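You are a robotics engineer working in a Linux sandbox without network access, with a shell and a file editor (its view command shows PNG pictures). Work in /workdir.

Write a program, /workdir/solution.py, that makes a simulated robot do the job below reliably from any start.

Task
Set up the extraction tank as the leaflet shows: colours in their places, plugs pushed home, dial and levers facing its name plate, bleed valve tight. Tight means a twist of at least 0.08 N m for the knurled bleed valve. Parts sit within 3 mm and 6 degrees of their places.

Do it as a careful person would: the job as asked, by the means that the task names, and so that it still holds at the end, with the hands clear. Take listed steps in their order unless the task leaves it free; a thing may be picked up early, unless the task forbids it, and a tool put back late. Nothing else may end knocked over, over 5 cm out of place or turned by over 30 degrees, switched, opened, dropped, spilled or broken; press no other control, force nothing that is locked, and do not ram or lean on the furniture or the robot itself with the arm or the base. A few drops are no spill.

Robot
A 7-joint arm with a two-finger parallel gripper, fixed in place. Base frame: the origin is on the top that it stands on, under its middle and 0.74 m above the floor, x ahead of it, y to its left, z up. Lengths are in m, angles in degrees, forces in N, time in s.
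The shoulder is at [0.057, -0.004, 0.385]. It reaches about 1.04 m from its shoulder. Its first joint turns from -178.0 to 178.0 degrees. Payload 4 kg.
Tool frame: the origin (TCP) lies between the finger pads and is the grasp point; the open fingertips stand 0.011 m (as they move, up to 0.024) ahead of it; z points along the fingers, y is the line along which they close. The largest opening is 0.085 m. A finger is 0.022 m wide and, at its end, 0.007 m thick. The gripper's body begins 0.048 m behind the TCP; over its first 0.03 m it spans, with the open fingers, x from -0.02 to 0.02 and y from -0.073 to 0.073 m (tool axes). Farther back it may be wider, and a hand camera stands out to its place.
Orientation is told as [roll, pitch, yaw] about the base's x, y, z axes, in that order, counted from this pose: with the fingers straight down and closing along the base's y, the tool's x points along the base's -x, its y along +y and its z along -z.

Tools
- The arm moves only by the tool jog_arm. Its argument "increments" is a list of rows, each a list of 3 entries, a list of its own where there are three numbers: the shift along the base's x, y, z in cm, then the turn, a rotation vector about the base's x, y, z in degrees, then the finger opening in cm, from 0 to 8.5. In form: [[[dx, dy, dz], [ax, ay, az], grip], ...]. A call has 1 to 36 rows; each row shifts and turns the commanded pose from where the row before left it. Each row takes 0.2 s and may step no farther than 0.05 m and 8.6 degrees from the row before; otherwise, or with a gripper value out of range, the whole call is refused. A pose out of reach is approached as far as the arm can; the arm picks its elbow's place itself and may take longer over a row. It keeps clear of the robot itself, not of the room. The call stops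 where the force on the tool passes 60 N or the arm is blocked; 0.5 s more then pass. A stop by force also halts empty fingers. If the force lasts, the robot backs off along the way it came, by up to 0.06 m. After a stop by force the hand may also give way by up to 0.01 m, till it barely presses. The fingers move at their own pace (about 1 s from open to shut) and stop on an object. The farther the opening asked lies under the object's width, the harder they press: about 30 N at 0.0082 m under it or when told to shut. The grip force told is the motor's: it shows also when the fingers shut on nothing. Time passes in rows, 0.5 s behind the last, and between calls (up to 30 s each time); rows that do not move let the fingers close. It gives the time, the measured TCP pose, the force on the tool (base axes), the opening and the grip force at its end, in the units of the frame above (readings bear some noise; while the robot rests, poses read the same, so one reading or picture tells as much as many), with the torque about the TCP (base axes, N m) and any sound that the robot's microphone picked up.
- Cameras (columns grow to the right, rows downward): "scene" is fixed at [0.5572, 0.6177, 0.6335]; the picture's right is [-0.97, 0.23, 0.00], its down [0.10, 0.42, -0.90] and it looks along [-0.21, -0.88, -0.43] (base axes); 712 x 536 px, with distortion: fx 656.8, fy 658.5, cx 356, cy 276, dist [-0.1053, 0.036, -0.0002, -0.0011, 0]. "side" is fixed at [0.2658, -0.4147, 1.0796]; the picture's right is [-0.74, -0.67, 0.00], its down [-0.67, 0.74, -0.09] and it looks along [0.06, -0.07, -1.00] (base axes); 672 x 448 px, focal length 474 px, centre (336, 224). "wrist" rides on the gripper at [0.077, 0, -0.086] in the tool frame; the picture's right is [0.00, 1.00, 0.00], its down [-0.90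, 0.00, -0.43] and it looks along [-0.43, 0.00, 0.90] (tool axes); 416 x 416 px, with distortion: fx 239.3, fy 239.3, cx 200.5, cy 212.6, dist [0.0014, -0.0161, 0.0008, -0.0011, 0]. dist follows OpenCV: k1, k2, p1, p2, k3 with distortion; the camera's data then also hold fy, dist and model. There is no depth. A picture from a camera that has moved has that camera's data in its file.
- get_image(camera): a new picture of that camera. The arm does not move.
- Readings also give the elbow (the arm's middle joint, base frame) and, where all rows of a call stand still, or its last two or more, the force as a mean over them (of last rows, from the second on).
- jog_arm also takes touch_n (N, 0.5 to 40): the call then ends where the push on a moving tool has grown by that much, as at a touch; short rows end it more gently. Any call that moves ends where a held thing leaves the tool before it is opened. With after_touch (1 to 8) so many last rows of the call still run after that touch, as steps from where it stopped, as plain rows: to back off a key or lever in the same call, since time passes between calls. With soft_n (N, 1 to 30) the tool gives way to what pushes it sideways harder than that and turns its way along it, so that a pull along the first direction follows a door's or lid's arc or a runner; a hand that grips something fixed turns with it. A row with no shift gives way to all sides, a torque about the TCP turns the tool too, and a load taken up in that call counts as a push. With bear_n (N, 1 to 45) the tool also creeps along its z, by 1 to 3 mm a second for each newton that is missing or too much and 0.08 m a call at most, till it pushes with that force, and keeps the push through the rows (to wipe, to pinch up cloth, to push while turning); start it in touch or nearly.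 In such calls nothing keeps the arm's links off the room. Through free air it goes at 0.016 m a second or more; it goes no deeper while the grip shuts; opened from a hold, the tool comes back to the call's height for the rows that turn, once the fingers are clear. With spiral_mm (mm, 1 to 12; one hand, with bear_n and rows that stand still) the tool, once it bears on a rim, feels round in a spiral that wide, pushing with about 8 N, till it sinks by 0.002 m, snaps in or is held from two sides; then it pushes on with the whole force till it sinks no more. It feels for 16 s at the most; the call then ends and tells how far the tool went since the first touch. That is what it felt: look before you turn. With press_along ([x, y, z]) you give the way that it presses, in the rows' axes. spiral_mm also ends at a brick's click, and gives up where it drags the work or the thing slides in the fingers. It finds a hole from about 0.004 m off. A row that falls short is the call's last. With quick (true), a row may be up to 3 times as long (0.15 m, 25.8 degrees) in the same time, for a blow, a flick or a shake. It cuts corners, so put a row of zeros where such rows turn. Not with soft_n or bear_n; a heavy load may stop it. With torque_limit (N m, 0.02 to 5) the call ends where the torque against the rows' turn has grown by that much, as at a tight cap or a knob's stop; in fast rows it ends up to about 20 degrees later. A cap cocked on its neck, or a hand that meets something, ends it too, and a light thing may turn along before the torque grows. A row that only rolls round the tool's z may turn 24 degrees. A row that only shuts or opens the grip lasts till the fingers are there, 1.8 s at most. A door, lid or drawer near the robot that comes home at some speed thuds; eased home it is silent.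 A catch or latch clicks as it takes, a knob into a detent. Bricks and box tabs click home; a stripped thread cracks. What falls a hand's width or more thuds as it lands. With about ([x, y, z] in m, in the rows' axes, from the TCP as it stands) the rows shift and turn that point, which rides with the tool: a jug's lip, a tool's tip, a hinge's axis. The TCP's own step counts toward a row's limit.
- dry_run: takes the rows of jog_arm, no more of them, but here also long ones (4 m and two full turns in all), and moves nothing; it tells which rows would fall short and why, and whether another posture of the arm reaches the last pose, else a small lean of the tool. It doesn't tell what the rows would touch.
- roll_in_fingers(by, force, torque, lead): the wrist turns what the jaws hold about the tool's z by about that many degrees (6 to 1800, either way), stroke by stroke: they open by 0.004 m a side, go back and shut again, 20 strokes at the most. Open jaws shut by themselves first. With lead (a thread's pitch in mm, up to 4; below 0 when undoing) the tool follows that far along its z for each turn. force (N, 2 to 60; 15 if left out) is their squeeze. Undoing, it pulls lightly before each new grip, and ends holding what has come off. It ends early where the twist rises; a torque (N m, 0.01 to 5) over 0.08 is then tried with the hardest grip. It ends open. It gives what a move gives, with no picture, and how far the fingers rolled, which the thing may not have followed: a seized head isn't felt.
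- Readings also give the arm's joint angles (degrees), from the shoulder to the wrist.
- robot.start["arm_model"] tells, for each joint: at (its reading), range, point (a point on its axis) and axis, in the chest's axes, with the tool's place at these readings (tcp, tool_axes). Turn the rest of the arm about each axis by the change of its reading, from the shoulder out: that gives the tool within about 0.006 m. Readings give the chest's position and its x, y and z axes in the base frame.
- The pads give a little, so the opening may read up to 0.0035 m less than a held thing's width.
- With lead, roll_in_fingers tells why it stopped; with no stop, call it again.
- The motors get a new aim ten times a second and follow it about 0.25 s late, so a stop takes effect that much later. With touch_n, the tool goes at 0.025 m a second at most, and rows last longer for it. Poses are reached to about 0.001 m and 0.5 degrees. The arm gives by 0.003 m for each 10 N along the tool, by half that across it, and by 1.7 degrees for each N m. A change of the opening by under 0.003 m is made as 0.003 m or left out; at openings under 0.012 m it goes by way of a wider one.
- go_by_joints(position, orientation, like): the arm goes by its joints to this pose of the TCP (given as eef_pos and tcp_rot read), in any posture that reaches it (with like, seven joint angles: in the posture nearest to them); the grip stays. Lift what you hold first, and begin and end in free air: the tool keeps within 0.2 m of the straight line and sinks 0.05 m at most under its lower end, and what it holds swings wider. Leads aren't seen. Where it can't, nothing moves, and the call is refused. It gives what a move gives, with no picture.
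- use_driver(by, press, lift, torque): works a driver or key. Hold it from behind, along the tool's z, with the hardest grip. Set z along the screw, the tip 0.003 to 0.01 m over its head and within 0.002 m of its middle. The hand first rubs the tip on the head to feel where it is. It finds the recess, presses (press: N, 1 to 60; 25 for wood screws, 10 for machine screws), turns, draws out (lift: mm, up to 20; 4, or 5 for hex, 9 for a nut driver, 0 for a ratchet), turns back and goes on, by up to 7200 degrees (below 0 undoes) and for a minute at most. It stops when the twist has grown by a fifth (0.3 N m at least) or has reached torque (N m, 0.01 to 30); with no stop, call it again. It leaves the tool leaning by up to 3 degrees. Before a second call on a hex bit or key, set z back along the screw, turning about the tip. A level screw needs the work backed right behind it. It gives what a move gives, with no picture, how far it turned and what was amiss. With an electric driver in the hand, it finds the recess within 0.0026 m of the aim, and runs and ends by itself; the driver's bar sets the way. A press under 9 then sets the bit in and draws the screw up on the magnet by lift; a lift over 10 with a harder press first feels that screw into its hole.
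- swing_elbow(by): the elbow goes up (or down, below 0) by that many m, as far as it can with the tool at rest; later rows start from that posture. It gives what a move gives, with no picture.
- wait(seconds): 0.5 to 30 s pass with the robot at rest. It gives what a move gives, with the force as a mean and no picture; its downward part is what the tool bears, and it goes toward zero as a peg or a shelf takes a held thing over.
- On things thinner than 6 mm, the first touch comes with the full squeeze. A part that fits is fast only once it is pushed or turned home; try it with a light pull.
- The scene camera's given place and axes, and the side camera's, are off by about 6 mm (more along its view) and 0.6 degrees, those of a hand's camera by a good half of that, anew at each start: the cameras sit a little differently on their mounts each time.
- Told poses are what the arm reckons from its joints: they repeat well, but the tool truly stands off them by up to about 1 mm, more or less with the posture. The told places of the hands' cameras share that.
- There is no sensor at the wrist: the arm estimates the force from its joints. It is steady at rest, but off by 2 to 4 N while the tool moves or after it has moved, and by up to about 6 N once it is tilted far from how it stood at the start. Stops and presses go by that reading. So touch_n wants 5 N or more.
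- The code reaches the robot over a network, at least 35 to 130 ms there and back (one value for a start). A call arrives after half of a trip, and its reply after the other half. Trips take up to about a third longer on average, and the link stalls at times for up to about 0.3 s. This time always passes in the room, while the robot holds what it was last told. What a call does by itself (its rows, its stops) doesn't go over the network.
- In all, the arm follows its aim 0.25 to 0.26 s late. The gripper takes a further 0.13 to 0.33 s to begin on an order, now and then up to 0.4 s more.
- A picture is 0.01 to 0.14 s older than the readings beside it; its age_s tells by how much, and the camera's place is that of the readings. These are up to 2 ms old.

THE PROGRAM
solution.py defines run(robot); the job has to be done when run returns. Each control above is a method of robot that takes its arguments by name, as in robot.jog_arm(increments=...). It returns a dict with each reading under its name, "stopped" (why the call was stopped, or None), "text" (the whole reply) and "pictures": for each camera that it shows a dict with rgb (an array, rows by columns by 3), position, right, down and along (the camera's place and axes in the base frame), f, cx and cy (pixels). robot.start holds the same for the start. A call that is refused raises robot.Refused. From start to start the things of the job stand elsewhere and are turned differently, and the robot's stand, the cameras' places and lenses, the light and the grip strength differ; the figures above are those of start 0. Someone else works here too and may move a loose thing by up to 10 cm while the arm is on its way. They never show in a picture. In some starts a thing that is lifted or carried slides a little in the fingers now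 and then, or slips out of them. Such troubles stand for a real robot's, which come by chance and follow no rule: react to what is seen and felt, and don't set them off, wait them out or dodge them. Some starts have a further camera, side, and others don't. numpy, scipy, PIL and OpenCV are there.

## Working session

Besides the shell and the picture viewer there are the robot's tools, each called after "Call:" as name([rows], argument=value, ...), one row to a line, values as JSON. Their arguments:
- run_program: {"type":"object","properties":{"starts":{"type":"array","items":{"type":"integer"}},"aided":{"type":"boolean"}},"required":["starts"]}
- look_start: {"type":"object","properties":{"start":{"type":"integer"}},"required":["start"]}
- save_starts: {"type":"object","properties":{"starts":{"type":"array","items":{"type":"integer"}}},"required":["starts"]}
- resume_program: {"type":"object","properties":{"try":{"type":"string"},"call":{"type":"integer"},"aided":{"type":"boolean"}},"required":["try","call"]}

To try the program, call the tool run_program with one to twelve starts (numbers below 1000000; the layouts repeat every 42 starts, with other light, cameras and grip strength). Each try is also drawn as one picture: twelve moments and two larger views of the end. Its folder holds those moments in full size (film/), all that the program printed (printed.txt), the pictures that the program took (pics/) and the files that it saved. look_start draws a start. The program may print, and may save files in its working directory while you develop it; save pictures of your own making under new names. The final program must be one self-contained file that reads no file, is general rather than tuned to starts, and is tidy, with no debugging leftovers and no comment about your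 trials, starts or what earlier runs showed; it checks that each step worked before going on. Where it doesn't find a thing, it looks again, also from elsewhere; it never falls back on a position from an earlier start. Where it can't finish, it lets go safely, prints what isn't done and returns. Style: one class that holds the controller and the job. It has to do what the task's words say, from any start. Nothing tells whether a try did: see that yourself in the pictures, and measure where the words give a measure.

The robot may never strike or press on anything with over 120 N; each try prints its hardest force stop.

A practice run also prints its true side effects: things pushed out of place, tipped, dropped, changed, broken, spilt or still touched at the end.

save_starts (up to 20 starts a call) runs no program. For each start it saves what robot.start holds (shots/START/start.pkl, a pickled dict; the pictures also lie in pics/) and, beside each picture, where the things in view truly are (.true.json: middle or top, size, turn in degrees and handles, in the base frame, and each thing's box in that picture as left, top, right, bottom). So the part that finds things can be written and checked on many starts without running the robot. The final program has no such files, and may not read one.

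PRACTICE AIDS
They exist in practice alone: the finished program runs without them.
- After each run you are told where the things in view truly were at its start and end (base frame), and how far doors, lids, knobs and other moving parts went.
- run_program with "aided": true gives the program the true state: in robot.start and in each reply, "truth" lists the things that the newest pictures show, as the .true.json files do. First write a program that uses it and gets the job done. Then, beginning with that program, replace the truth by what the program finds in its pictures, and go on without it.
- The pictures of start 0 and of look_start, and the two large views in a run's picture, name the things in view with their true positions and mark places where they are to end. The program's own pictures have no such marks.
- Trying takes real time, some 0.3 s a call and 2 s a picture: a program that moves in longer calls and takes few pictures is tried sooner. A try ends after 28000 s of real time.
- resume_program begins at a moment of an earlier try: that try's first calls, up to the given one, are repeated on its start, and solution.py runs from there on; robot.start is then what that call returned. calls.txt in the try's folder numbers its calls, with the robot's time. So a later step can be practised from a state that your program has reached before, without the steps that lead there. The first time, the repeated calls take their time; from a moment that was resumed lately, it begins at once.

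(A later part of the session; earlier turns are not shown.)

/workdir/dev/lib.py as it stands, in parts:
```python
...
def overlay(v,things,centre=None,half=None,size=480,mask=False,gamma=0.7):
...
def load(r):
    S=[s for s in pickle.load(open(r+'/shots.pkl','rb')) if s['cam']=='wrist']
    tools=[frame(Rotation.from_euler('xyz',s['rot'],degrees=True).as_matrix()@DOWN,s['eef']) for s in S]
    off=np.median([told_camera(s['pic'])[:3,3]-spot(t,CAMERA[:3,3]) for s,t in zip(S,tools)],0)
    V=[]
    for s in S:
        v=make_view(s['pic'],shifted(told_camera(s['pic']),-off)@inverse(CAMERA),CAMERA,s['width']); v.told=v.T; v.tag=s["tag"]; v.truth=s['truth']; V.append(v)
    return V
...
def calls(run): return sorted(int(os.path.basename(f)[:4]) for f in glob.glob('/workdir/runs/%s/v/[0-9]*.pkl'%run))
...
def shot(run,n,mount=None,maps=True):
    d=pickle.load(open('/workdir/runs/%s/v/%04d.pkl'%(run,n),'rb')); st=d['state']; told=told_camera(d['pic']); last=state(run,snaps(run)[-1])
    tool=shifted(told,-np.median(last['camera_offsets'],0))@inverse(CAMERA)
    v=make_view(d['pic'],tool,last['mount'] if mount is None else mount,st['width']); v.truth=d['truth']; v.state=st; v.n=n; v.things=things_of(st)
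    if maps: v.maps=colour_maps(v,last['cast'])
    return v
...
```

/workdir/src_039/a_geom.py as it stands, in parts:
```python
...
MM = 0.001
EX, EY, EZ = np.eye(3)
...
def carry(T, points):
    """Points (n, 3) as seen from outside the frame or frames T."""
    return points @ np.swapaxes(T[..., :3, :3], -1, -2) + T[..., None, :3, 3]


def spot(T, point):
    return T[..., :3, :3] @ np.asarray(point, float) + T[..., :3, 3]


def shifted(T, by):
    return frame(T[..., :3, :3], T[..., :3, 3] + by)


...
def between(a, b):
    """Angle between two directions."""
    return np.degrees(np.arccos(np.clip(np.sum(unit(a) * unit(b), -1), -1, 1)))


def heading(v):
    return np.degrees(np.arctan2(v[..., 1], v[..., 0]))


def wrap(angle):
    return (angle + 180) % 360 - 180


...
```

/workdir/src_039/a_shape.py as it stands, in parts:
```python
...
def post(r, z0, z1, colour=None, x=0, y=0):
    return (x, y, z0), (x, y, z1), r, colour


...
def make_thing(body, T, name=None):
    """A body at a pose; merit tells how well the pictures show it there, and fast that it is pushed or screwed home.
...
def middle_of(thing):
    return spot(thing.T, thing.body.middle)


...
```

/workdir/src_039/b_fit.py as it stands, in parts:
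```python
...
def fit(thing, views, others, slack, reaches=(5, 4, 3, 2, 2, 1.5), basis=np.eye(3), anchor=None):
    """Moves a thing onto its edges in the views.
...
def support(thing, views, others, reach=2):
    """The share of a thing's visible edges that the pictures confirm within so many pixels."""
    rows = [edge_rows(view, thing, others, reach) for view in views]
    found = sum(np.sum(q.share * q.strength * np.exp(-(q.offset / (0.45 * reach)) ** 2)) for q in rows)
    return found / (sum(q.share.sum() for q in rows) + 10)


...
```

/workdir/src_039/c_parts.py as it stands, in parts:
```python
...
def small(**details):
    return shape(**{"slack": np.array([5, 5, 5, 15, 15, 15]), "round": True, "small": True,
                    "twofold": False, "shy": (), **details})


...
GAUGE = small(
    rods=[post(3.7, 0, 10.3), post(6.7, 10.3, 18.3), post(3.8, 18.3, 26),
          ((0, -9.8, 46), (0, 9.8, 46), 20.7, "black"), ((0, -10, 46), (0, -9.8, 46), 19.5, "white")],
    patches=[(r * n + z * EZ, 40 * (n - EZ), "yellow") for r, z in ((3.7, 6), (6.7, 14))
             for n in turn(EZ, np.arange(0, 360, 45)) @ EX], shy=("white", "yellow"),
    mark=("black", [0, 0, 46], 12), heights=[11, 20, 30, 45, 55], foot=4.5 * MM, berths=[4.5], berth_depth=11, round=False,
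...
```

View /workdir/viz/a.png

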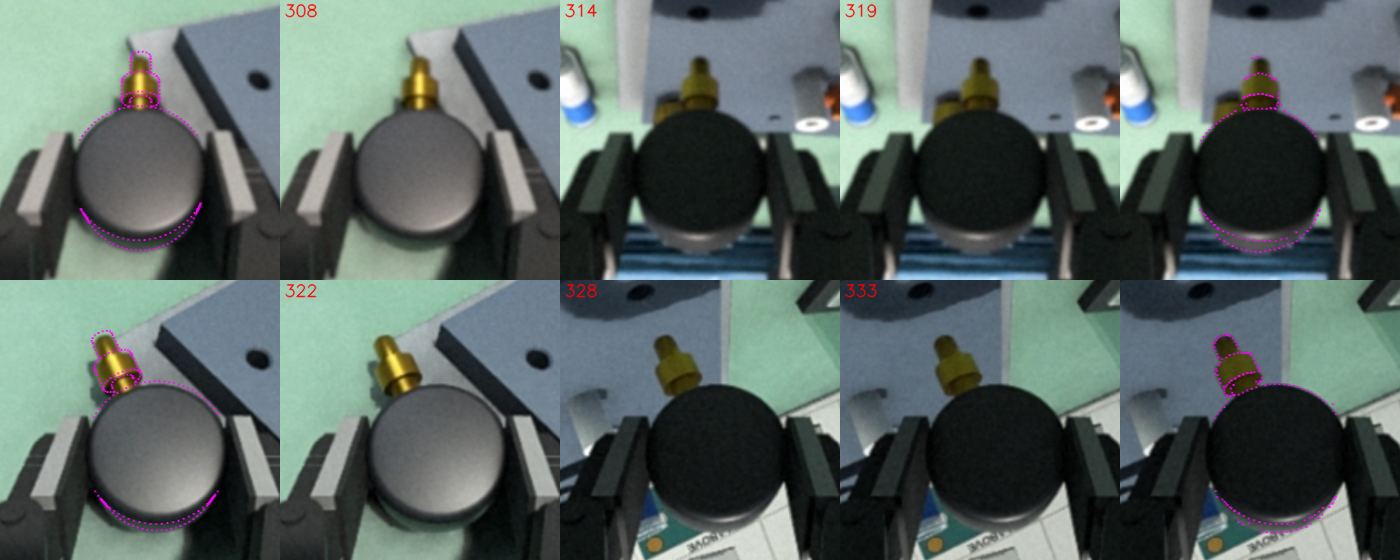

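```bash
cd /workdir; for r in runs/02[4-9]_* runs/030_*; do awk -v r=${r#runs/} '/choose gauge/{c=$0} /confirm [0-9]+ gauge/{l=$0} /^  grip/{if(c!=""){g=$0; s=1}} /peck/{if(s)p=p" "int($2)} /^ put/{if(s && c~/w41/){sub(/.*cost/,"",c); sub(/ tip.*/,"",c); sub(/.*err/,"",l); split(g,a," "); print r,a[2],c,l,"|",p}; s=0;p="";c=""} /choose [^g]/{c=""}' $r/log.txt; done | cut -c1-170
```

```text
025_start5 253  29.6 w41.4 pick7 place9 cam+  [-0.8  0.2 -0.3] tilt 88/87 yaw 28.1/28.0 |  -2
025_start5 277  35.0 w41.4 pick30 place65 cam-  [-0.4  0.5 -0.2] tilt 92/90 yaw 4.2/4.0 |  -1
026_start1 309  37.6 w41.4 pick60 place46 cam-  [-0.8  0.3  0.4] tilt 95/93 yaw -106.0/-106.0 | 
026_start13 285  28.2 w41.4 pick18 place18 cam-  [-0.  -0.2  0.5] tilt 89/87 yaw -117.6/-117.0 |  -1
026_start13 314  24.3 w41.4 pick45 place48 cam-  [0.1 0.2 0.3] tilt 93/90 yaw -157.9/-158.0 |  1
026_start34 331  26.9 w41.4 pick45 place38 cam-  [ 0.6  1.3 -0.4] tilt 84/81 yaw 152.7/153.0 |  6 7 7 7 -1
026_start36 323  39.9 w41.4 pick61 place46 cam-  [-0.5  0.7  0.4] tilt 94/93 yaw -151.1/-151.0 |  -1
026_start8 259  27.6 w41.4 pick14 place14 cam-  [0.1 0.7 0.6] tilt 92/89 yaw 41.4/41.0 |  -1
026_start8 283  28.5 w41.4 pick45 place46 cam-  [ 0.   0.9 -0.1] tilt 91/90 yaw 41.4/41.0 |  1
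027_start8 268  31.9 w41.4 pick14 place14 cam+  [0.2 1.  2.4] tilt 93/89 yaw 42.2/41.0 |  0
027_start8 293  24.7 w41.4 pick45 place46 cam-  [0.1 1.  1.1] tilt 92/90 yaw 39.7/40.0 |  1
028_start10 246  29.6 w41.4 pick13 place14 cam-  [0.8 0.4 1.2] tilt 94/91 yaw 50.7/50.0 |  0
028_start10 270  29.1 w41.4 pick60 place32 cam-  [0.2 0.2 1.3] tilt 93/90 yaw 168.6/169.0 |  11 11 3
028_start14 231  29.9 w41.4 pick45 place52 cam-  [ 0.2 -0.   1.3] tilt 96/93 yaw -178.9/-179.0 |  6 7 7 7 7 -1
028_start2 226  32.2 w41.4 pick61 place37 cam-  [0.5 0.6 1.3] tilt 96/94 yaw -117.2/-117.0 |  -1
028_start50 251  26.9 w41.4 pick15 place15 cam-  [-0.3  0.3  2.1] tilt 92/89 yaw 41.7/41.0 |  0
028_start50 275  24.3 w41.4 pick45 place46 cam+  [-0.1 -0.2  1.3] tilt 91/90 yaw 81.0/82.0 |  1
028_start6 251  37.0 w41.4 pick46 place52 cam+  [-0.5  0.1  0.9] tilt 96/93 yaw 26.9/27.0 |  3 3 4 3 3 3 3 4 4 3 3 4 3 3 3 3 4
029_start60 276  25.7 w41.4 pick30 place54 cam-  [ 0.6  0.1 -0.3] tilt 83/81 yaw 138.5/139.0 |  0
029_start61 223  29.5 w41.4 pick45 place48 cam+  [1.  0.4 0.1] tilt 89/90 yaw -131.4/-130.0 |  1
029_start62 247  41.4 w41.4 pick21 place22 cam-  [-0.5 -0.6  1. ] tilt 88/88 yaw 75.4/76.0 |  0
029_start62 271  23.3 w41.4 pick45 place47 cam+  [-0.6  0.8  0.3] tilt 90/90 yaw 39.9/40.0 |  -1
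029_start65 240  22.1 w41.4 pick16 place18 cam+  [-0.3 -0.1  2.3] tilt 91/90 yaw -63.7/-64.0 |  0
029_start65 265  27.0 w41.4 pick45 place48 cam-  [0.2 0.3 0.5] tilt 91/90 yaw -143.5/-144.0 |  11 11 11 1
029_start67 243  32.7 w41.4 pick47 place50 cam+  [-0.4 -0.1  1.8] tilt 95/92 yaw -85.5/-85.0 |  7 -2
029_start68 306  38.9 w41.4 pick60 place47 cam-  [-0.3 -0.5  1.6] tilt 96/94 yaw -76.5/-76.0 | 
029_start68 540  24.4 w41.4 pick45 place47 cam+  [-0.2 -0.4  1.1] tilt 90/90 yaw 59.8/59.0 |  1
029_start70 277  32.5 w41.4 pick17 place11 cam-  [-0.1  0.2 -0.2] tilt 92/90 yaw -151.5/-152.0 |  -2
029_start70 301  24.7 w41.4 pick45 place47 cam+  [-0.3 -0.1  1.1] tilt 90/90 yaw 171.7/172.0 |  1
030_start47 244  31.2 w41.4 pick12 place12 cam-  [-0.1  0.1  0.9] tilt 90/87 yaw 28.1/28.0 |  0
030_start47 269  26.2 w41.4 pick46 place40 cam-  [-1.  -1.6  1.5] tilt 86/90 yaw 44.0/48.0 |  10 3
030_start76 249  26.8 w41.4 pick45 place38 cam+  [0.3 0.4 0.1] tilt 83/81 yaw 152.5/153.0 |  -2
030_start77 292  29.5 w41.4 pick61 place34 cam-  [ 0.4 -0.1  1.8] tilt 94/92 yaw -113.1/-113.0 |  -1
030_start81 230  33.5 w41.4 pick18 place19 cam-  [0.2 0.6 0.6] tilt 89/88 yaw 57.8/57.0 |  -1
030_start81 256  34.5 w41.4 pick45 place53 cam+  [-0.7  0.4  1.5] tilt 90/90 yaw 97.4/98.0 |  5 7 7 -1
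030_start82 224  26.8 w41.4 pick13 place13 cam-  [ 0.5  0.2 -1.4] tilt 91/88 yaw 29.8/29.0 |  -1
030_start82 248  23.5 w41.4 pick45 place46 cam+  [0.4 0.4 1.2] tilt 90/90 yaw 86.3/87.0 |  -1
```

```bash
cd /workdir; sed -n 40,80p dev/lib.py | cut -c1-220; sed -n 1,187p src/a_shape.py
```

```text
            out.setdefault(k,t)
    return out
def things_of(d):
    out={}
    for n,(T,h,m) in d['things'].items():
        if n=='leaflet' and T[2,2]>0.9: T=T@frame(turn(EX,63.3),[0,-0.096,0])
        t=out[n]=make_thing({**BODIES,'stand':STAND,'wall':WALL,'unseen':UNSEEN}[n],T,n); t.in_hand=h; t.merit=m
    return out
def calls(run): return sorted(int(os.path.basename(f)[:4]) for f in glob.glob('/workdir/runs/%s/v/[0-9]*.pkl'%run))
def snaps(run): return sorted(int(os.path.basename(f)[1:5]) for f in glob.glob('/workdir/runs/%s/v/s*.pkl'%run))
def state(run,n): return pickle.load(open('/workdir/runs/%s/v/s%04d.pkl'%(run,n),'rb'))
def shot(run,n,mount=None,maps=True):
    d=pickle.load(open('/workdir/runs/%s/v/%04d.pkl'%(run,n),'rb')); st=d['state']; told=told_camera(d['pic']); last=state(run,snaps(run)[-1])
    tool=shifted(told,-np.median(last['camera_offsets'],0))@inverse(CAMERA)
    v=make_view(d['pic'],tool,last['mount'] if mount is None else mount,st['width']); v.truth=d['truth']; v.state=st; v.n=n; v.things=things_of(st)
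    if maps: v.maps=colour_maps(v,last['cast'])
    return v
def after(run,n):
    """things as known after picture n"""
    c=[k for k in calls(run) if k>n]; s=[k for k in snaps(run) if k>=n]
    if s and (not c or s[0]<c[0]): return things_of(state(run,s[0]))
    return things_of(pickle.load(open('/workdir/runs/%s/v/%04d.pkl'%(run,c[0]),'rb'))['state'])
def label(im,t): cv2.putText(im,str(t),(4,16),0,.55,(0,0,255),1,cv2.LINE_AA); return im

# ---------------------------------------------------------------- shapes (mm)

def box_lines(b):
    x0, x1, y0, y1, z0, z1 = b
    ring = [(x0, y0), (x1, y0), (x1, y1), (x0, y1)]
    lines = [((*ring[k], z), (*ring[k - 1], z)) for z in (z1, z0) for k in range(4)]
    return lines + [((*c, z0), (*c, z1)) for c in ring]


def across(axis):
    a = unit(np.cross(axis, EX if abs(axis[0]) < 0.9 else EY))
    return a, np.cross(axis, a)


def stations(a, b, pitch):
    a, b = np.asarray(a, float), np.asarray(b, float)
    n = max(1, round(np.linalg.norm(b - a) / pitch))
    return a + (np.arange(n)[:, None] + 0.5) / n * (b - a)


def field(xs, ys, zs):
    return np.stack(np.meshgrid(xs, ys, zs), -1).reshape(-1, 3)


def post(r, z0, z1, colour=None, x=0, y=0):
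    return (x, y, z0), (x, y, z1), r, colour


def rim_lines(x, y, z):
    return box_lines((-x, x, -y, y, z, z))[:4]


def skin_of(boxes, rods, pitch):
    """Patches of the coloured surfaces: rows of place, outward normal times area, and colour."""
    patches = []
    for *box, colour in boxes:
        low, high = np.reshape(box, (3, 2)).T
        for k in range(3):
            i, j = (k + 1) % 3, (k + 2) % 3
            us, vs = (stations([low[m]], [high[m]], pitch)[:, 0] for m in (i, j))
            area = (high - low)[i] * (high - low)[j] / len(us) / len(vs)
            patches += [(np.roll([level, u, v], k), sign * area * np.eye(3)[k], colour)
                        for level, sign in ((low[k], -1), (high[k], 1)) for u in us for v in vs]
    for a, b, r, colour in rods:
        axis, centres = unit(np.subtract(b, a)), stations(a, b, pitch)
        angles = stations([0], [2 * np.pi], min(pitch / r, 1.0))
        outward = np.cos(angles) * across(axis)[0] + np.sin(angles) * across(axis)[1]
        area = 2 * np.pi * r * np.linalg.norm(np.subtract(b, a)) / len(centres) / len(angles)
        patches += [(c + r * n, area * n, colour) for c in centres for n in outward]
        patches += [(end + 0.7 * r * n, sign * np.pi * r * r / len(angles) * axis, colour)
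                    for end, sign in ((a, -1), (b, 1)) for n in outward]
    return patches


def shape(boxes=(), rods=(), holes=(), lines=(), glass=(), patches=(), pitch=1.5, **facts):
    """A body made of coloured boxes and rods, with holes (x, y, floor, top, radius), lines and patches."""
    body = SimpleNamespace(
        boxes=np.array([b[:6] for b in boxes], float).reshape(-1, 3, 2) * MM,
        glass=np.array(glass, float).reshape(-1, 3, 2) * MM,
        holes=np.array(holes, float).reshape(-1, 5) * MM,
        rods=[(np.array(a) * MM, np.array(b) * MM, r * MM) for a, b, r, _ in rods], pitch=pitch * MM, **facts)
    rings = [(np.array([x, y, top]), EZ, r) for x, y, _, top, r in holes]
    rings += [(np.array(end), unit(np.subtract(b, a)), r) for a, b, r, _ in rods for end in (a, b)]
    points, tangents = [], []
    for a, b in list(lines) + [line for box in boxes for line in box_lines(box[:6])]:
        points.append(stations(a, b, pitch))
        tangents.append(np.tile(unit(np.subtract(b, a)), (len(points[-1]), 1)))
    for centre, axis, r in rings:
        angle = stations([0], [2 * np.pi], min(pitch, 2.0) / r)
        a, b = across(axis)
        points.append(centre + r * (np.cos(angle) * a + np.sin(angle) * b))
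        tangents.append(np.cos(angle) * b - np.sin(angle) * a)
    body.points, body.tangents = np.concatenate(points) * MM, np.concatenate(tangents)
    body.middle = (body.points.min(0) + body.points.max(0)) / 2
    body.size = np.linalg.norm(body.points - body.middle, axis=1).max()
    extent = np.concatenate([body.points, *np.swapaxes(body.glass, 1, 2)])
    body.corners = field(*zip(extent.min(0), extent.max(0)))
    skin = [p for p in skin_of(boxes, rods, max(6, body.size / MM / 5))
            if p[2] and distance_to(body, (p[0] + 0.2 * unit(p[1])) * MM) > 0] + list(patches)
    body.paint = SimpleNamespace(points=np.array([p[0] for p in skin]) * MM, normals=np.array([p[1] for p in skin]),
                                 colours=np.array([p[2] for p in skin]))
    return body


def make_thing(body, T, name=None):
    """A body at a pose; merit tells how well the pictures show it there, and fast that it is pushed or screwed home.

    While it is held, in_hand is its pose in the tool's frame, hold the way it is gripped, imprint how
    it looked then and hung the way in which its weight last pulled.
    """
    return SimpleNamespace(body=body, T=T, name=name, merit=0, fast=False, in_hand=None, hold=None, imprint=None, hung=None)


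def middle_of(thing):
    return spot(thing.T, thing.body.middle)


def stands(thing):
    return thing.T[2, 2] > 0.85


def blocked(body, points, eye, skin=0.3 * MM):
    """Which points the body hides from the eye (all in the body's frame)."""
    d = eye - points
    d = np.where(np.abs(d) < 1e-9, 1e-9, d)
    hit = np.zeros(len(points), bool)
    for box in body.boxes:
        t0, t1 = (box[:, 0] + skin - points) / d, (box[:, 1] - skin - points) / d
        hit |= np.maximum(np.minimum(t0, t1).max(1), 0) < np.minimum(np.maximum(t0, t1).min(1), 1)
    for a, b, r in body.rods:
        axis, length = unit(b - a), np.linalg.norm(b - a)
        h, dh = (points - a) @ axis, d @ axis + 1e-12
        o, e = points - a - h[:, None] * axis, d - dh[:, None] * axis
        A, B = np.sum(e * e, 1) + 1e-12, np.sum(o * e, 1)
        disc = B * B - A * (np.sum(o * o, 1) - (r - skin) ** 2)
        root = np.sqrt(np.maximum(disc, 0))
        t0, t1 = (skin - h) / dh, (length - skin - h) / dh
        enter = np.maximum(np.maximum((-B - root) / A, np.minimum(t0, t1)), 0)
        hit |= (disc > 0) & (enter < np.minimum(np.minimum((root - B) / A, np.maximum(t0, t1)), 1))
    return hit


def outline(body, eye):
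    """Points and tangents of all edges of the body, with the flanks of its rods as seen from the eye."""
    points, tangents = [body.points], [body.tangents]
    for a, b, r in body.rods:
        axis = unit(b - a)
        out = eye - a - ((eye - a) @ axis) * axis
        c = min(r / (np.linalg.norm(out) + 1e-9), 1)
        line = stations(a, b, min(body.pitch, 1.5 * MM))
        for sign in (-1, 1):
            points.append(line + r * (c * unit(out) + sign * np.sqrt(1 - c * c) * np.cross(axis, unit(out))))
            tangents.append(np.tile(axis, (len(line), 1)))
    return np.concatenate(points), np.concatenate(tangents)


def distance_to(body, points, hollow=False):
    """Signed distance of points (..., 3) from the body, in its frame; its holes count if it is hollow."""
    best = np.full(points.shape[:-1], 1.0)
    for box in [*body.boxes, *body.glass]:
        q = np.abs(points - box.mean(1)) - (box[:, 1] - box[:, 0]) / 2
        best = np.minimum(best, np.linalg.norm(np.maximum(q, 0), axis=-1) + np.minimum(q.max(-1), 0))
    for a, b, r in body.rods:
        axis, o = unit(b - a), points - (a + b) / 2
        h = o @ axis
        dr = np.sqrt(np.maximum(np.sum(o * o, -1) - h * h, 0)) - r
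        dh = np.abs(h) - np.linalg.norm(b - a) / 2
        best = np.minimum(best, np.hypot(np.maximum(dr, 0), np.maximum(dh, 0)) + np.minimum(np.maximum(dr, dh), 0))
    for x, y, floor, _, r in body.holes if hollow else ():
        best = np.maximum(best, np.minimum(r - np.hypot(points[..., 0] - x, points[..., 1] - y), points[..., 2] - floor))
    return best


def apart(thing, other):
    """The width of the gap between two things."""
    return distance_to(other.body, carry(inverse(other.T) @ thing.T, thing.body.points)).min()


def finger_reach(width):
    """How far the fingertips stand ahead of the TCP at an opening."""
    return np.sqrt(0.0575 ** 2 - (width / 2 - 0.0055) ** 2) - 0.033


def hand_blocks(width):
    """The hand at an opening, as eight-cornered blocks in the tool's frame."""
    w, tip = width / MM / 2, finger_reach(width) / MM
    knee = (min(w + 50, 73), -64 - 0.5 * max(w - 15, 0))
    side_views = [
        (11, [(w, tip), (w + 7, tip), (w + 7.5, tip - 7), (w, tip - 7)]),
        (11.5, [(w, tip - 7), (w + 11.5, tip - 9), (w + 13, tip - 35), (w, tip - 35)]),
        (14, [(w + 0.5, tip - 35), (w + 15, tip - 35), (w + 32, tip - 47), (w + 1, tip - 52)]),
        (8, [(w + 18, tip - 52), (w + 32, tip - 47), knee, (knee[0] - 18, knee[1])]),
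        (19.5, [(w + 1, tip - 42), (w + 14, tip - 42), (21, -78), (6, -78)]),
        (15, [(30, -76), knee, (knee[0] - 5, knee[1] - 20), (30, -96)])]
    blocks = [[(x, s * y, z) for x in (-half, half) for y, z in quad]
              for half, quad in side_views for s in (-1, 1)]
    profiles = [
        (23, [(-15, -48), (15, -48), (15, -75), (-15, -75)]),
        (38, [(-20, -72), (20, -72), (38, -100), (-38, -100)]),
        (19, [(-55, -79), (-28, -79), (-28, -126), (-55, -126)]),
        (23, [(62, -97), (89, -82), (102, -106), (74, -124)]),
        (12, [(36, -116), (66, -102), (74, -118), (36, -134)]),
        (46, [(36, -124), (80, -124), (80, -178), (36, -178)])]
    blocks += [[(x, y, z) for y in (-half, half) for x, z in quad] for half, quad in profiles]
    return np.array(blocks) * MM
```

```bash
cd /workdir; cat > dev/t41.py <<'E'
exec(open('/workdir/dev/lib2.py').read())
import re
cases=[]
for r in sorted(glob.glob('/workdir/runs/02[89]_*')+glob.glob('/workdir/runs/030_*')):
    run=os.path.basename(r)
    for m in re.finditer(r'  confirm (\d+) gauge 3 True',open(r+'/log.txt').read()):
        n=int(m[1]); cs=[c for c in calls(run) if c<=n][-3:]
        V=[shot(run,c,maps=False) for c in cs]; q=[q for v in V for q in v.truth if q['name']=='vacuum gauge']
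        if not q: continue
        th=V[-1].things; cases.append((run,n,V,th,q[-1]))
pickle.dump(cases,open('/tmp/gcases.pkl','wb')); print(len(cases))
ims=[]
for run,n,V,th,q in cases:
    if q['tilt']<20 or len(ims)%2: ims.append(overlay(V[0],[],middle_of(th['gauge']),45,300,gamma=0.6))
    else: ims.append(overlay(V[1],[],middle_of(th['gauge']),45,300,gamma=0.6))
cv2.imwrite('viz/a.png',np.vstack([np.hstack(ims[k:k+5]) for k in (0,5,10)]))
print(cases[0][4])
E
OMP_NUM_THREADS=1 python dev/t41.py
```

```text
53
{'name': 'vacuum gauge', 'centre': [0.575, 0.046, 0.014], 'size': [0.042, 0.02, 0.067], 'yaw': 50.0, 'tilt': 91, 'foot_top_z': [0.0, 0.028]}
```

View /workdir/viz/a.png

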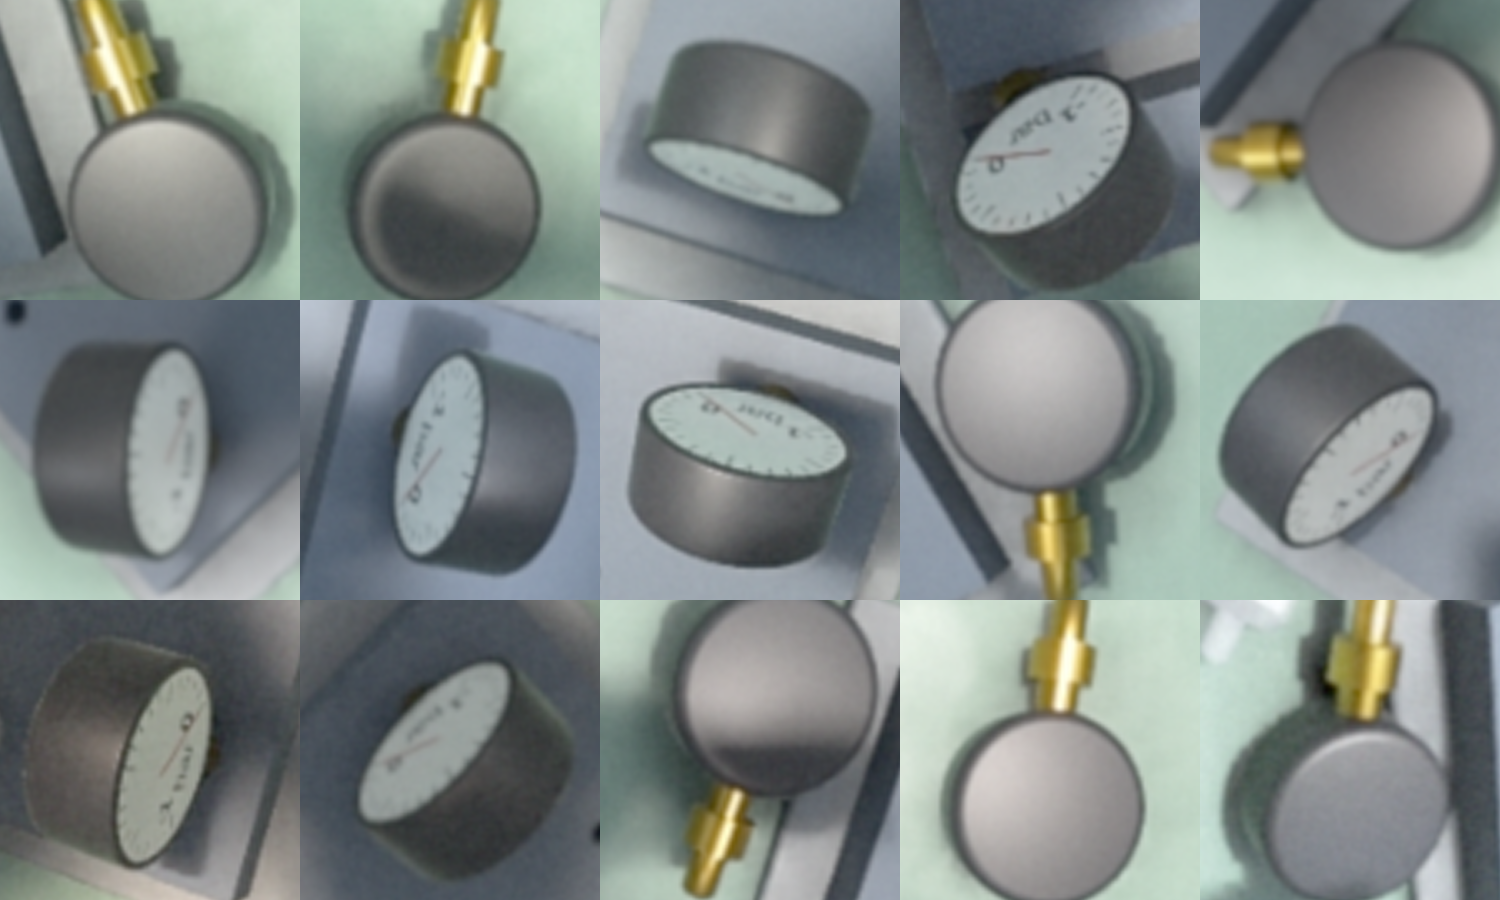

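```bash
cd /workdir; cat > dev/t42.py <<'E'
exec(open('/workdir/dev/lib2.py').read())
cases=pickle.load(open('/tmp/gcases.pkl','rb'))
def model(R=20.7,back=9.8,front=-9.8,cap=None,face=19.5,r1=3.7,r2=6.7,r3=3.8,zc=46):
    rods=[post(r1,0,10.3),post(r2,10.3,18.3),post(r3,18.3,26),((0,front,zc),(0,back,zc),R,'black'),((0,-10,zc),(0,front,zc),face,'white')]
    if cap: rods.append(((0,back,zc),(0,9.8,zc),cap,'black'))
    return small(rods=rods,round=False)
def ev(tag,**k):
    B=model(**k); out={0:[],1:[]}
    for run,n,V,th,q in cases:
        t=make_thing(B,th['gauge'].T); oth=[o for nm,o in th.items() if nm!='gauge']
        for _ in range(2): fit(t,V,oth,[3,3,3,9,9,9],(3,2,2,1.5))
        lying=q['tilt']>45; e=(spot(t.T,[0,0,0.0334])-q['centre'])/MM; z=carry(t.T,GAUGE.points)[:,2]
        out[lying].append([between(t.T[:3,2],EZ)-q['tilt'],wrap(heading(t.T[:3,0])-q['yaw']),e[2],z.min()/MM-q['foot_top_z'][0]*1000,z.max()/MM-q['foot_top_z'][1]*1000,e@t.T[:3,1],support(t,V,oth)])
    print('%-34s'%k,'\n   lying',np.round(np.median(out[1],0),2),np.round(np.std(out[1],0),2),'\n   stand',np.round(np.median(out[0],0),2),np.round(np.std(out[0],0),2),flush=True)
np.set_printoptions(suppress=True,linewidth=200)
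for k in eval(sys.argv[1]): ev('',**k)
E
OMP_NUM_THREADS=1 python dev/t42.py "[{},dict(back=9),dict(back=8.5),dict(back=8),dict(back=8,cap=19),dict(back=8.5,R=21),dict(back=9,R=20.4)]"
```

```text
{}                                 
   lying [ 1.84 -0.18  0.38 -0.26  0.51  0.33  0.62] [1.77 1.65 0.71 2.48 1.86 0.67 0.07] 
   stand [ 1.89 -0.23  0.16  0.73  0.63  0.68  0.63] [ 3.44 34.55  0.4   0.97  0.68  0.64  0.04]
{'back': 9}                        
   lying [ 1.08 -0.06  0.84  0.16  1.1   0.85  0.63] [1.7  1.42 0.69 2.41 1.82 0.67 0.07] 
   stand [ 1.94 -0.19  0.28  0.82  0.83  0.79  0.65] [ 3.34 34.43  0.43  0.92  0.78  0.62  0.03]
{'back': 8.5}                      
   lying [ 0.68 -0.05  1.07  0.46  1.19  1.08  0.63] [1.62 1.74 0.68 2.35 1.79 0.66 0.07] 
   stand [ 2.2  -0.1   0.29  0.83  0.85  0.95  0.67] [ 3.46 34.45  0.42  0.9   0.79  0.6   0.03]
{'back': 8}                        
   lying [ 0.28 -0.03  1.31  0.76  1.32  1.32  0.62] [1.53 1.85 0.69 2.28 1.8  0.67 0.07] 
   stand [ 2.28 -0.07  0.37  0.88  0.91  1.04  0.66] [ 3.27 34.49  0.44  0.93  0.77  0.57  0.03]
{'back': 8, 'cap': 19}             
   lying [-0.43  0.12  1.25  1.89  0.76  1.2   0.59] [1.01 0.95 0.55 2.12 1.59 0.59 0.05] 
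   stand [ 1.68 -0.15  0.43  0.98  0.98  0.79  0.64] [ 3.38 34.46  0.46  0.91  0.78  0.58  0.03]
{'back': 8.5, 'R': 21}             
   lying [1.14 0.05 0.87 0.38 0.44 0.9  0.6 ] [1.61 1.49 0.67 2.36 1.87 0.64 0.07] 
   stand [ 1.89 -0.15  0.09  0.62  0.59  0.94  0.66] [ 3.48 34.46  0.43  0.95  0.77  0.63  0.03]
{'back': 9, 'R': 20.4}             
   lying [ 0.69 -0.03  1.19  0.28  1.4   1.16  0.63] [1.53 1.51 0.65 2.43 1.52 0.65 0.06] 
   stand [ 1.98 -0.16  0.46  1.03  1.03  0.79  0.66] [ 3.33 34.42  0.47  0.9   0.82  0.58  0.03]
```

```bash
cd /workdir; (OMP_NUM_THREADS=1 python dev/t42.py "[dict(back=8,cap=19.5,R=21),dict(back=8.5,cap=20,R=21),dict(back=8.5,cap=19.5,R=21),dict(back=8.8,cap=20,R=21)]" > /tmp/o1 &  OMP_NUM_THREADS=1 python dev/t42.py "[dict(back=8.5,cap=19.7,R=20.7),dict(back=8.5,cap=20,R=21,face=20),dict(back=8.5,cap=20,R=21,r2=7,r1=4,r3=4),dict(back=9.8,R=21,r2=7,r1=4,r3=4)]" > /tmp/o2; wait); cat /tmp/o1 /tmp/o2
```

```text
{'back': 8, 'cap': 19.5, 'R': 21}  
   lying [-0.02 -0.15  1.05  0.99  0.49  1.03  0.55] [1.43 1.36 0.57 2.21 1.86 0.58 0.05] 
   stand [ 1.65 -0.12  0.16  0.72  0.63  0.74  0.63] [ 3.4  34.63  0.5   1.01  0.76  0.58  0.04]
{'back': 8.5, 'cap': 20, 'R': 21}  
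   lying [ 0.38 -0.12  0.93  0.18  1.2   0.93  0.55] [1.65 1.47 0.61 2.33 1.76 0.61 0.05] 
   stand [ 1.59 -0.22  0.04  0.6   0.47  0.72  0.6 ] [ 3.46 34.5   0.41  0.98  0.7   0.6   0.04]
{'back': 8.5, 'cap': 19.5, 'R': 21} 
   lying [-0.09 -0.1   0.94  0.93  0.64  0.95  0.54] [1.47 1.31 0.54 2.27 1.86 0.56 0.05] 
   stand [ 1.68 -0.26  0.09  0.68  0.52  0.73  0.62] [ 3.42 34.55  0.43  0.96  0.72  0.59  0.04]
{'back': 8.8, 'cap': 20, 'R': 21}  
   lying [ 0.54 -0.1   0.95  0.14  1.25  0.96  0.55] [1.67 1.5  0.61 2.33 1.8  0.61 0.05] 
   stand [ 1.68 -0.27 -0.02  0.53  0.43  0.72  0.6 ] [ 3.42 34.46  0.41  0.98  0.69  0.61  0.03]
{'back': 8.5, 'cap': 19.7, 'R': 20.7} 
   lying [ 0.04 -0.01  1.05  0.48  1.46  1.05  0.56] [1.51 1.29 0.59 2.3  1.76 0.61 0.05] 
   stand [ 1.52 -0.21  0.27  0.85  0.77  0.71  0.63] [ 3.41 34.52  0.43  0.92  0.76  0.59  0.03]
{'back': 8.5, 'cap': 20, 'R': 21, 'face': 20} 
   lying [ 0.38 -0.12  0.93  0.18  1.2   0.93  0.55] [1.65 1.37 0.61 2.34 1.76 0.61 0.05] 
   stand [ 2.08 -0.1  -0.23  0.38  0.39  0.93  0.59] [ 3.43 34.47  0.42  0.86  0.76  0.62  0.03]
{'back': 8.5, 'cap': 20, 'R': 21, 'r2': 7, 'r1': 4, 'r3': 4} 
   lying [ 0.23 -0.12  0.8   0.19  1.1   0.81  0.55] [1.77 1.5  0.61 2.32 1.75 0.61 0.05] 
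   stand [ 1.75 -0.2   0.05  0.61  0.52  0.73  0.6 ] [ 3.33 34.51  0.42  0.97  0.71  0.59  0.04]
{'back': 9.8, 'R': 21, 'r2': 7, 'r1': 4, 'r3': 4} 
   lying [ 1.78 -0.06 -0.05 -0.59  0.03 -0.07  0.56] [2.05 1.73 0.74 2.55 1.99 0.69 0.07] 
   stand [ 1.72 -0.17 -0.09  0.39  0.4   0.7   0.63] [ 3.43 34.53  0.53  1.1   0.72  0.66  0.04]
```

```bash
cd /workdir; cat > dev/t43.py <<'E'
exec(open('/workdir/dev/t42.py').read().split('def ev')[0])
def ev(**k):
    B=model(**k); out=[]
    for run,n,V,th,q in cases:
        if q['tilt']<45 or abs(th['gauge'].T[2,1])<0.9: continue
        t=make_thing(B,th['gauge'].T); oth=[o for nm,o in th.items() if nm!='gauge']
        for _ in range(2): fit(t,V,oth,[3,3,3,9,9,9],(3,2,2,1.5))
        low=carry(t.T,B.points)[:,2].min()
        if abs(low)<2.5*MM: t.T=shifted(t.T,-low*EZ)
        tip=q['centre'][2]-0.0334*np.cos(np.radians(q['tilt']))
        out.append((t.T[2,3]-tip)/MM)
    print('%-40s'%k,'%.2f %.2f'%(np.mean(out),np.std(out)),np.round(out,1),flush=True)
np.set_printoptions(suppress=True,linewidth=200)
for k in eval(sys.argv[1]): ev(**k)
E
(OMP_NUM_THREADS=1 python dev/t43.py "[{},dict(back=8,cap=19),dict(back=8,cap=19.3),dict(back=8.3,cap=19)]" > /tmp/o1 &  OMP_NUM_THREADS=1 python dev/t43.py "[dict(back=8,cap=18.6),dict(back=8.5,cap=19.3),dict(back=8,cap=19,R=20.9),dict(back=7.5,cap=19)]" > /tmp/o2; wait); cat /tmp/o1 /tmp/o2
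```

```text
{}                                       1.99 1.19 [ 3.1  2.9  2.8  2.3  4.   1.9  3.1  1.2 -0.6  1.1  0.5  3.1  2.3  2.6  2.9  1.5  3.9  1.2  2.5 -0.1  1.4  3.   1.   2.2 -0.1  1.8]
{'back': 8, 'cap': 19}                   0.08 0.69 [ 0.5 -0.  -1.6 -0.1 -0.1 -0.2  0.9  0.3  0.1 -0.6  0.4 -0.  -0.5  0.1  0.4 -0.3  2.2 -0.2  0.4  0.4  0.4 -0.8 -0.1  1.1 -0.2 -0.4]
{'back': 8, 'cap': 19.3}                 0.28 0.91 [ 1.6 -0.1 -0.7 -0.   0.3 -0.1  0.3 -0.1  0.  -0.5  0.   0.3  1.5  0.5  0.3 -0.3  3.7 -0.4  0.5  0.2  0.5 -1.   0.3  1.  -0.1 -0.4]
{'back': 8.3, 'cap': 19}                 0.28 0.72 [ 1.   0.1 -1.5 -0.   0.1 -0.2  0.9  0.4  0.3 -0.4  0.5  0.3 -0.3  0.3  1.5 -0.   2.4 -0.1  1.   0.4  0.6 -0.6  0.   1.   0.  -0.4]
{'back': 8, 'cap': 18.6}                 0.35 0.69 [ 0.2  0.4 -0.6 -0.3  0.6 -0.2  1.3  0.7  0.6 -0.6  0.7  0.4  0.   0.3  0.7 -0.1  2.5  0.1  0.6  0.1  0.6  0.2 -0.5  1.7 -0.3 -0.2]
{'back': 8.5, 'cap': 19.3}               0.50 1.06 [ 2.2  0.1 -0.8  0.1  0.5 -0.2  0.1 -0.   0.1 -0.3  0.1  0.6  2.4  0.7  1.5  0.   4.2 -0.2  1.2  0.2  0.6 -0.8  0.3  0.7  0.  -0.4]
{'back': 8, 'cap': 19, 'R': 20.9}        0.08 0.72 [-0.3  0.3 -1.2  0.1 -0.1 -0.3  0.6  0.5  0.3 -0.5  0.2  0.3 -0.4 -0.   0.2 -0.4  2.5 -0.1 -0.   0.7  0.5 -0.5  0.1  1.2 -1.2 -0.4]
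{'back': 7.5, 'cap': 19}                 0.01 0.78 [-0.1 -0.2 -1.9 -0.2 -0.4 -0.3  0.8  0.2 -0.1 -0.9  0.3 -0.3 -0.5 -0.1 -0.3 -0.4  2.1 -0.3 -0.   0.4  0.3  1.6 -0.1  1.5 -0.4 -0.4]
```

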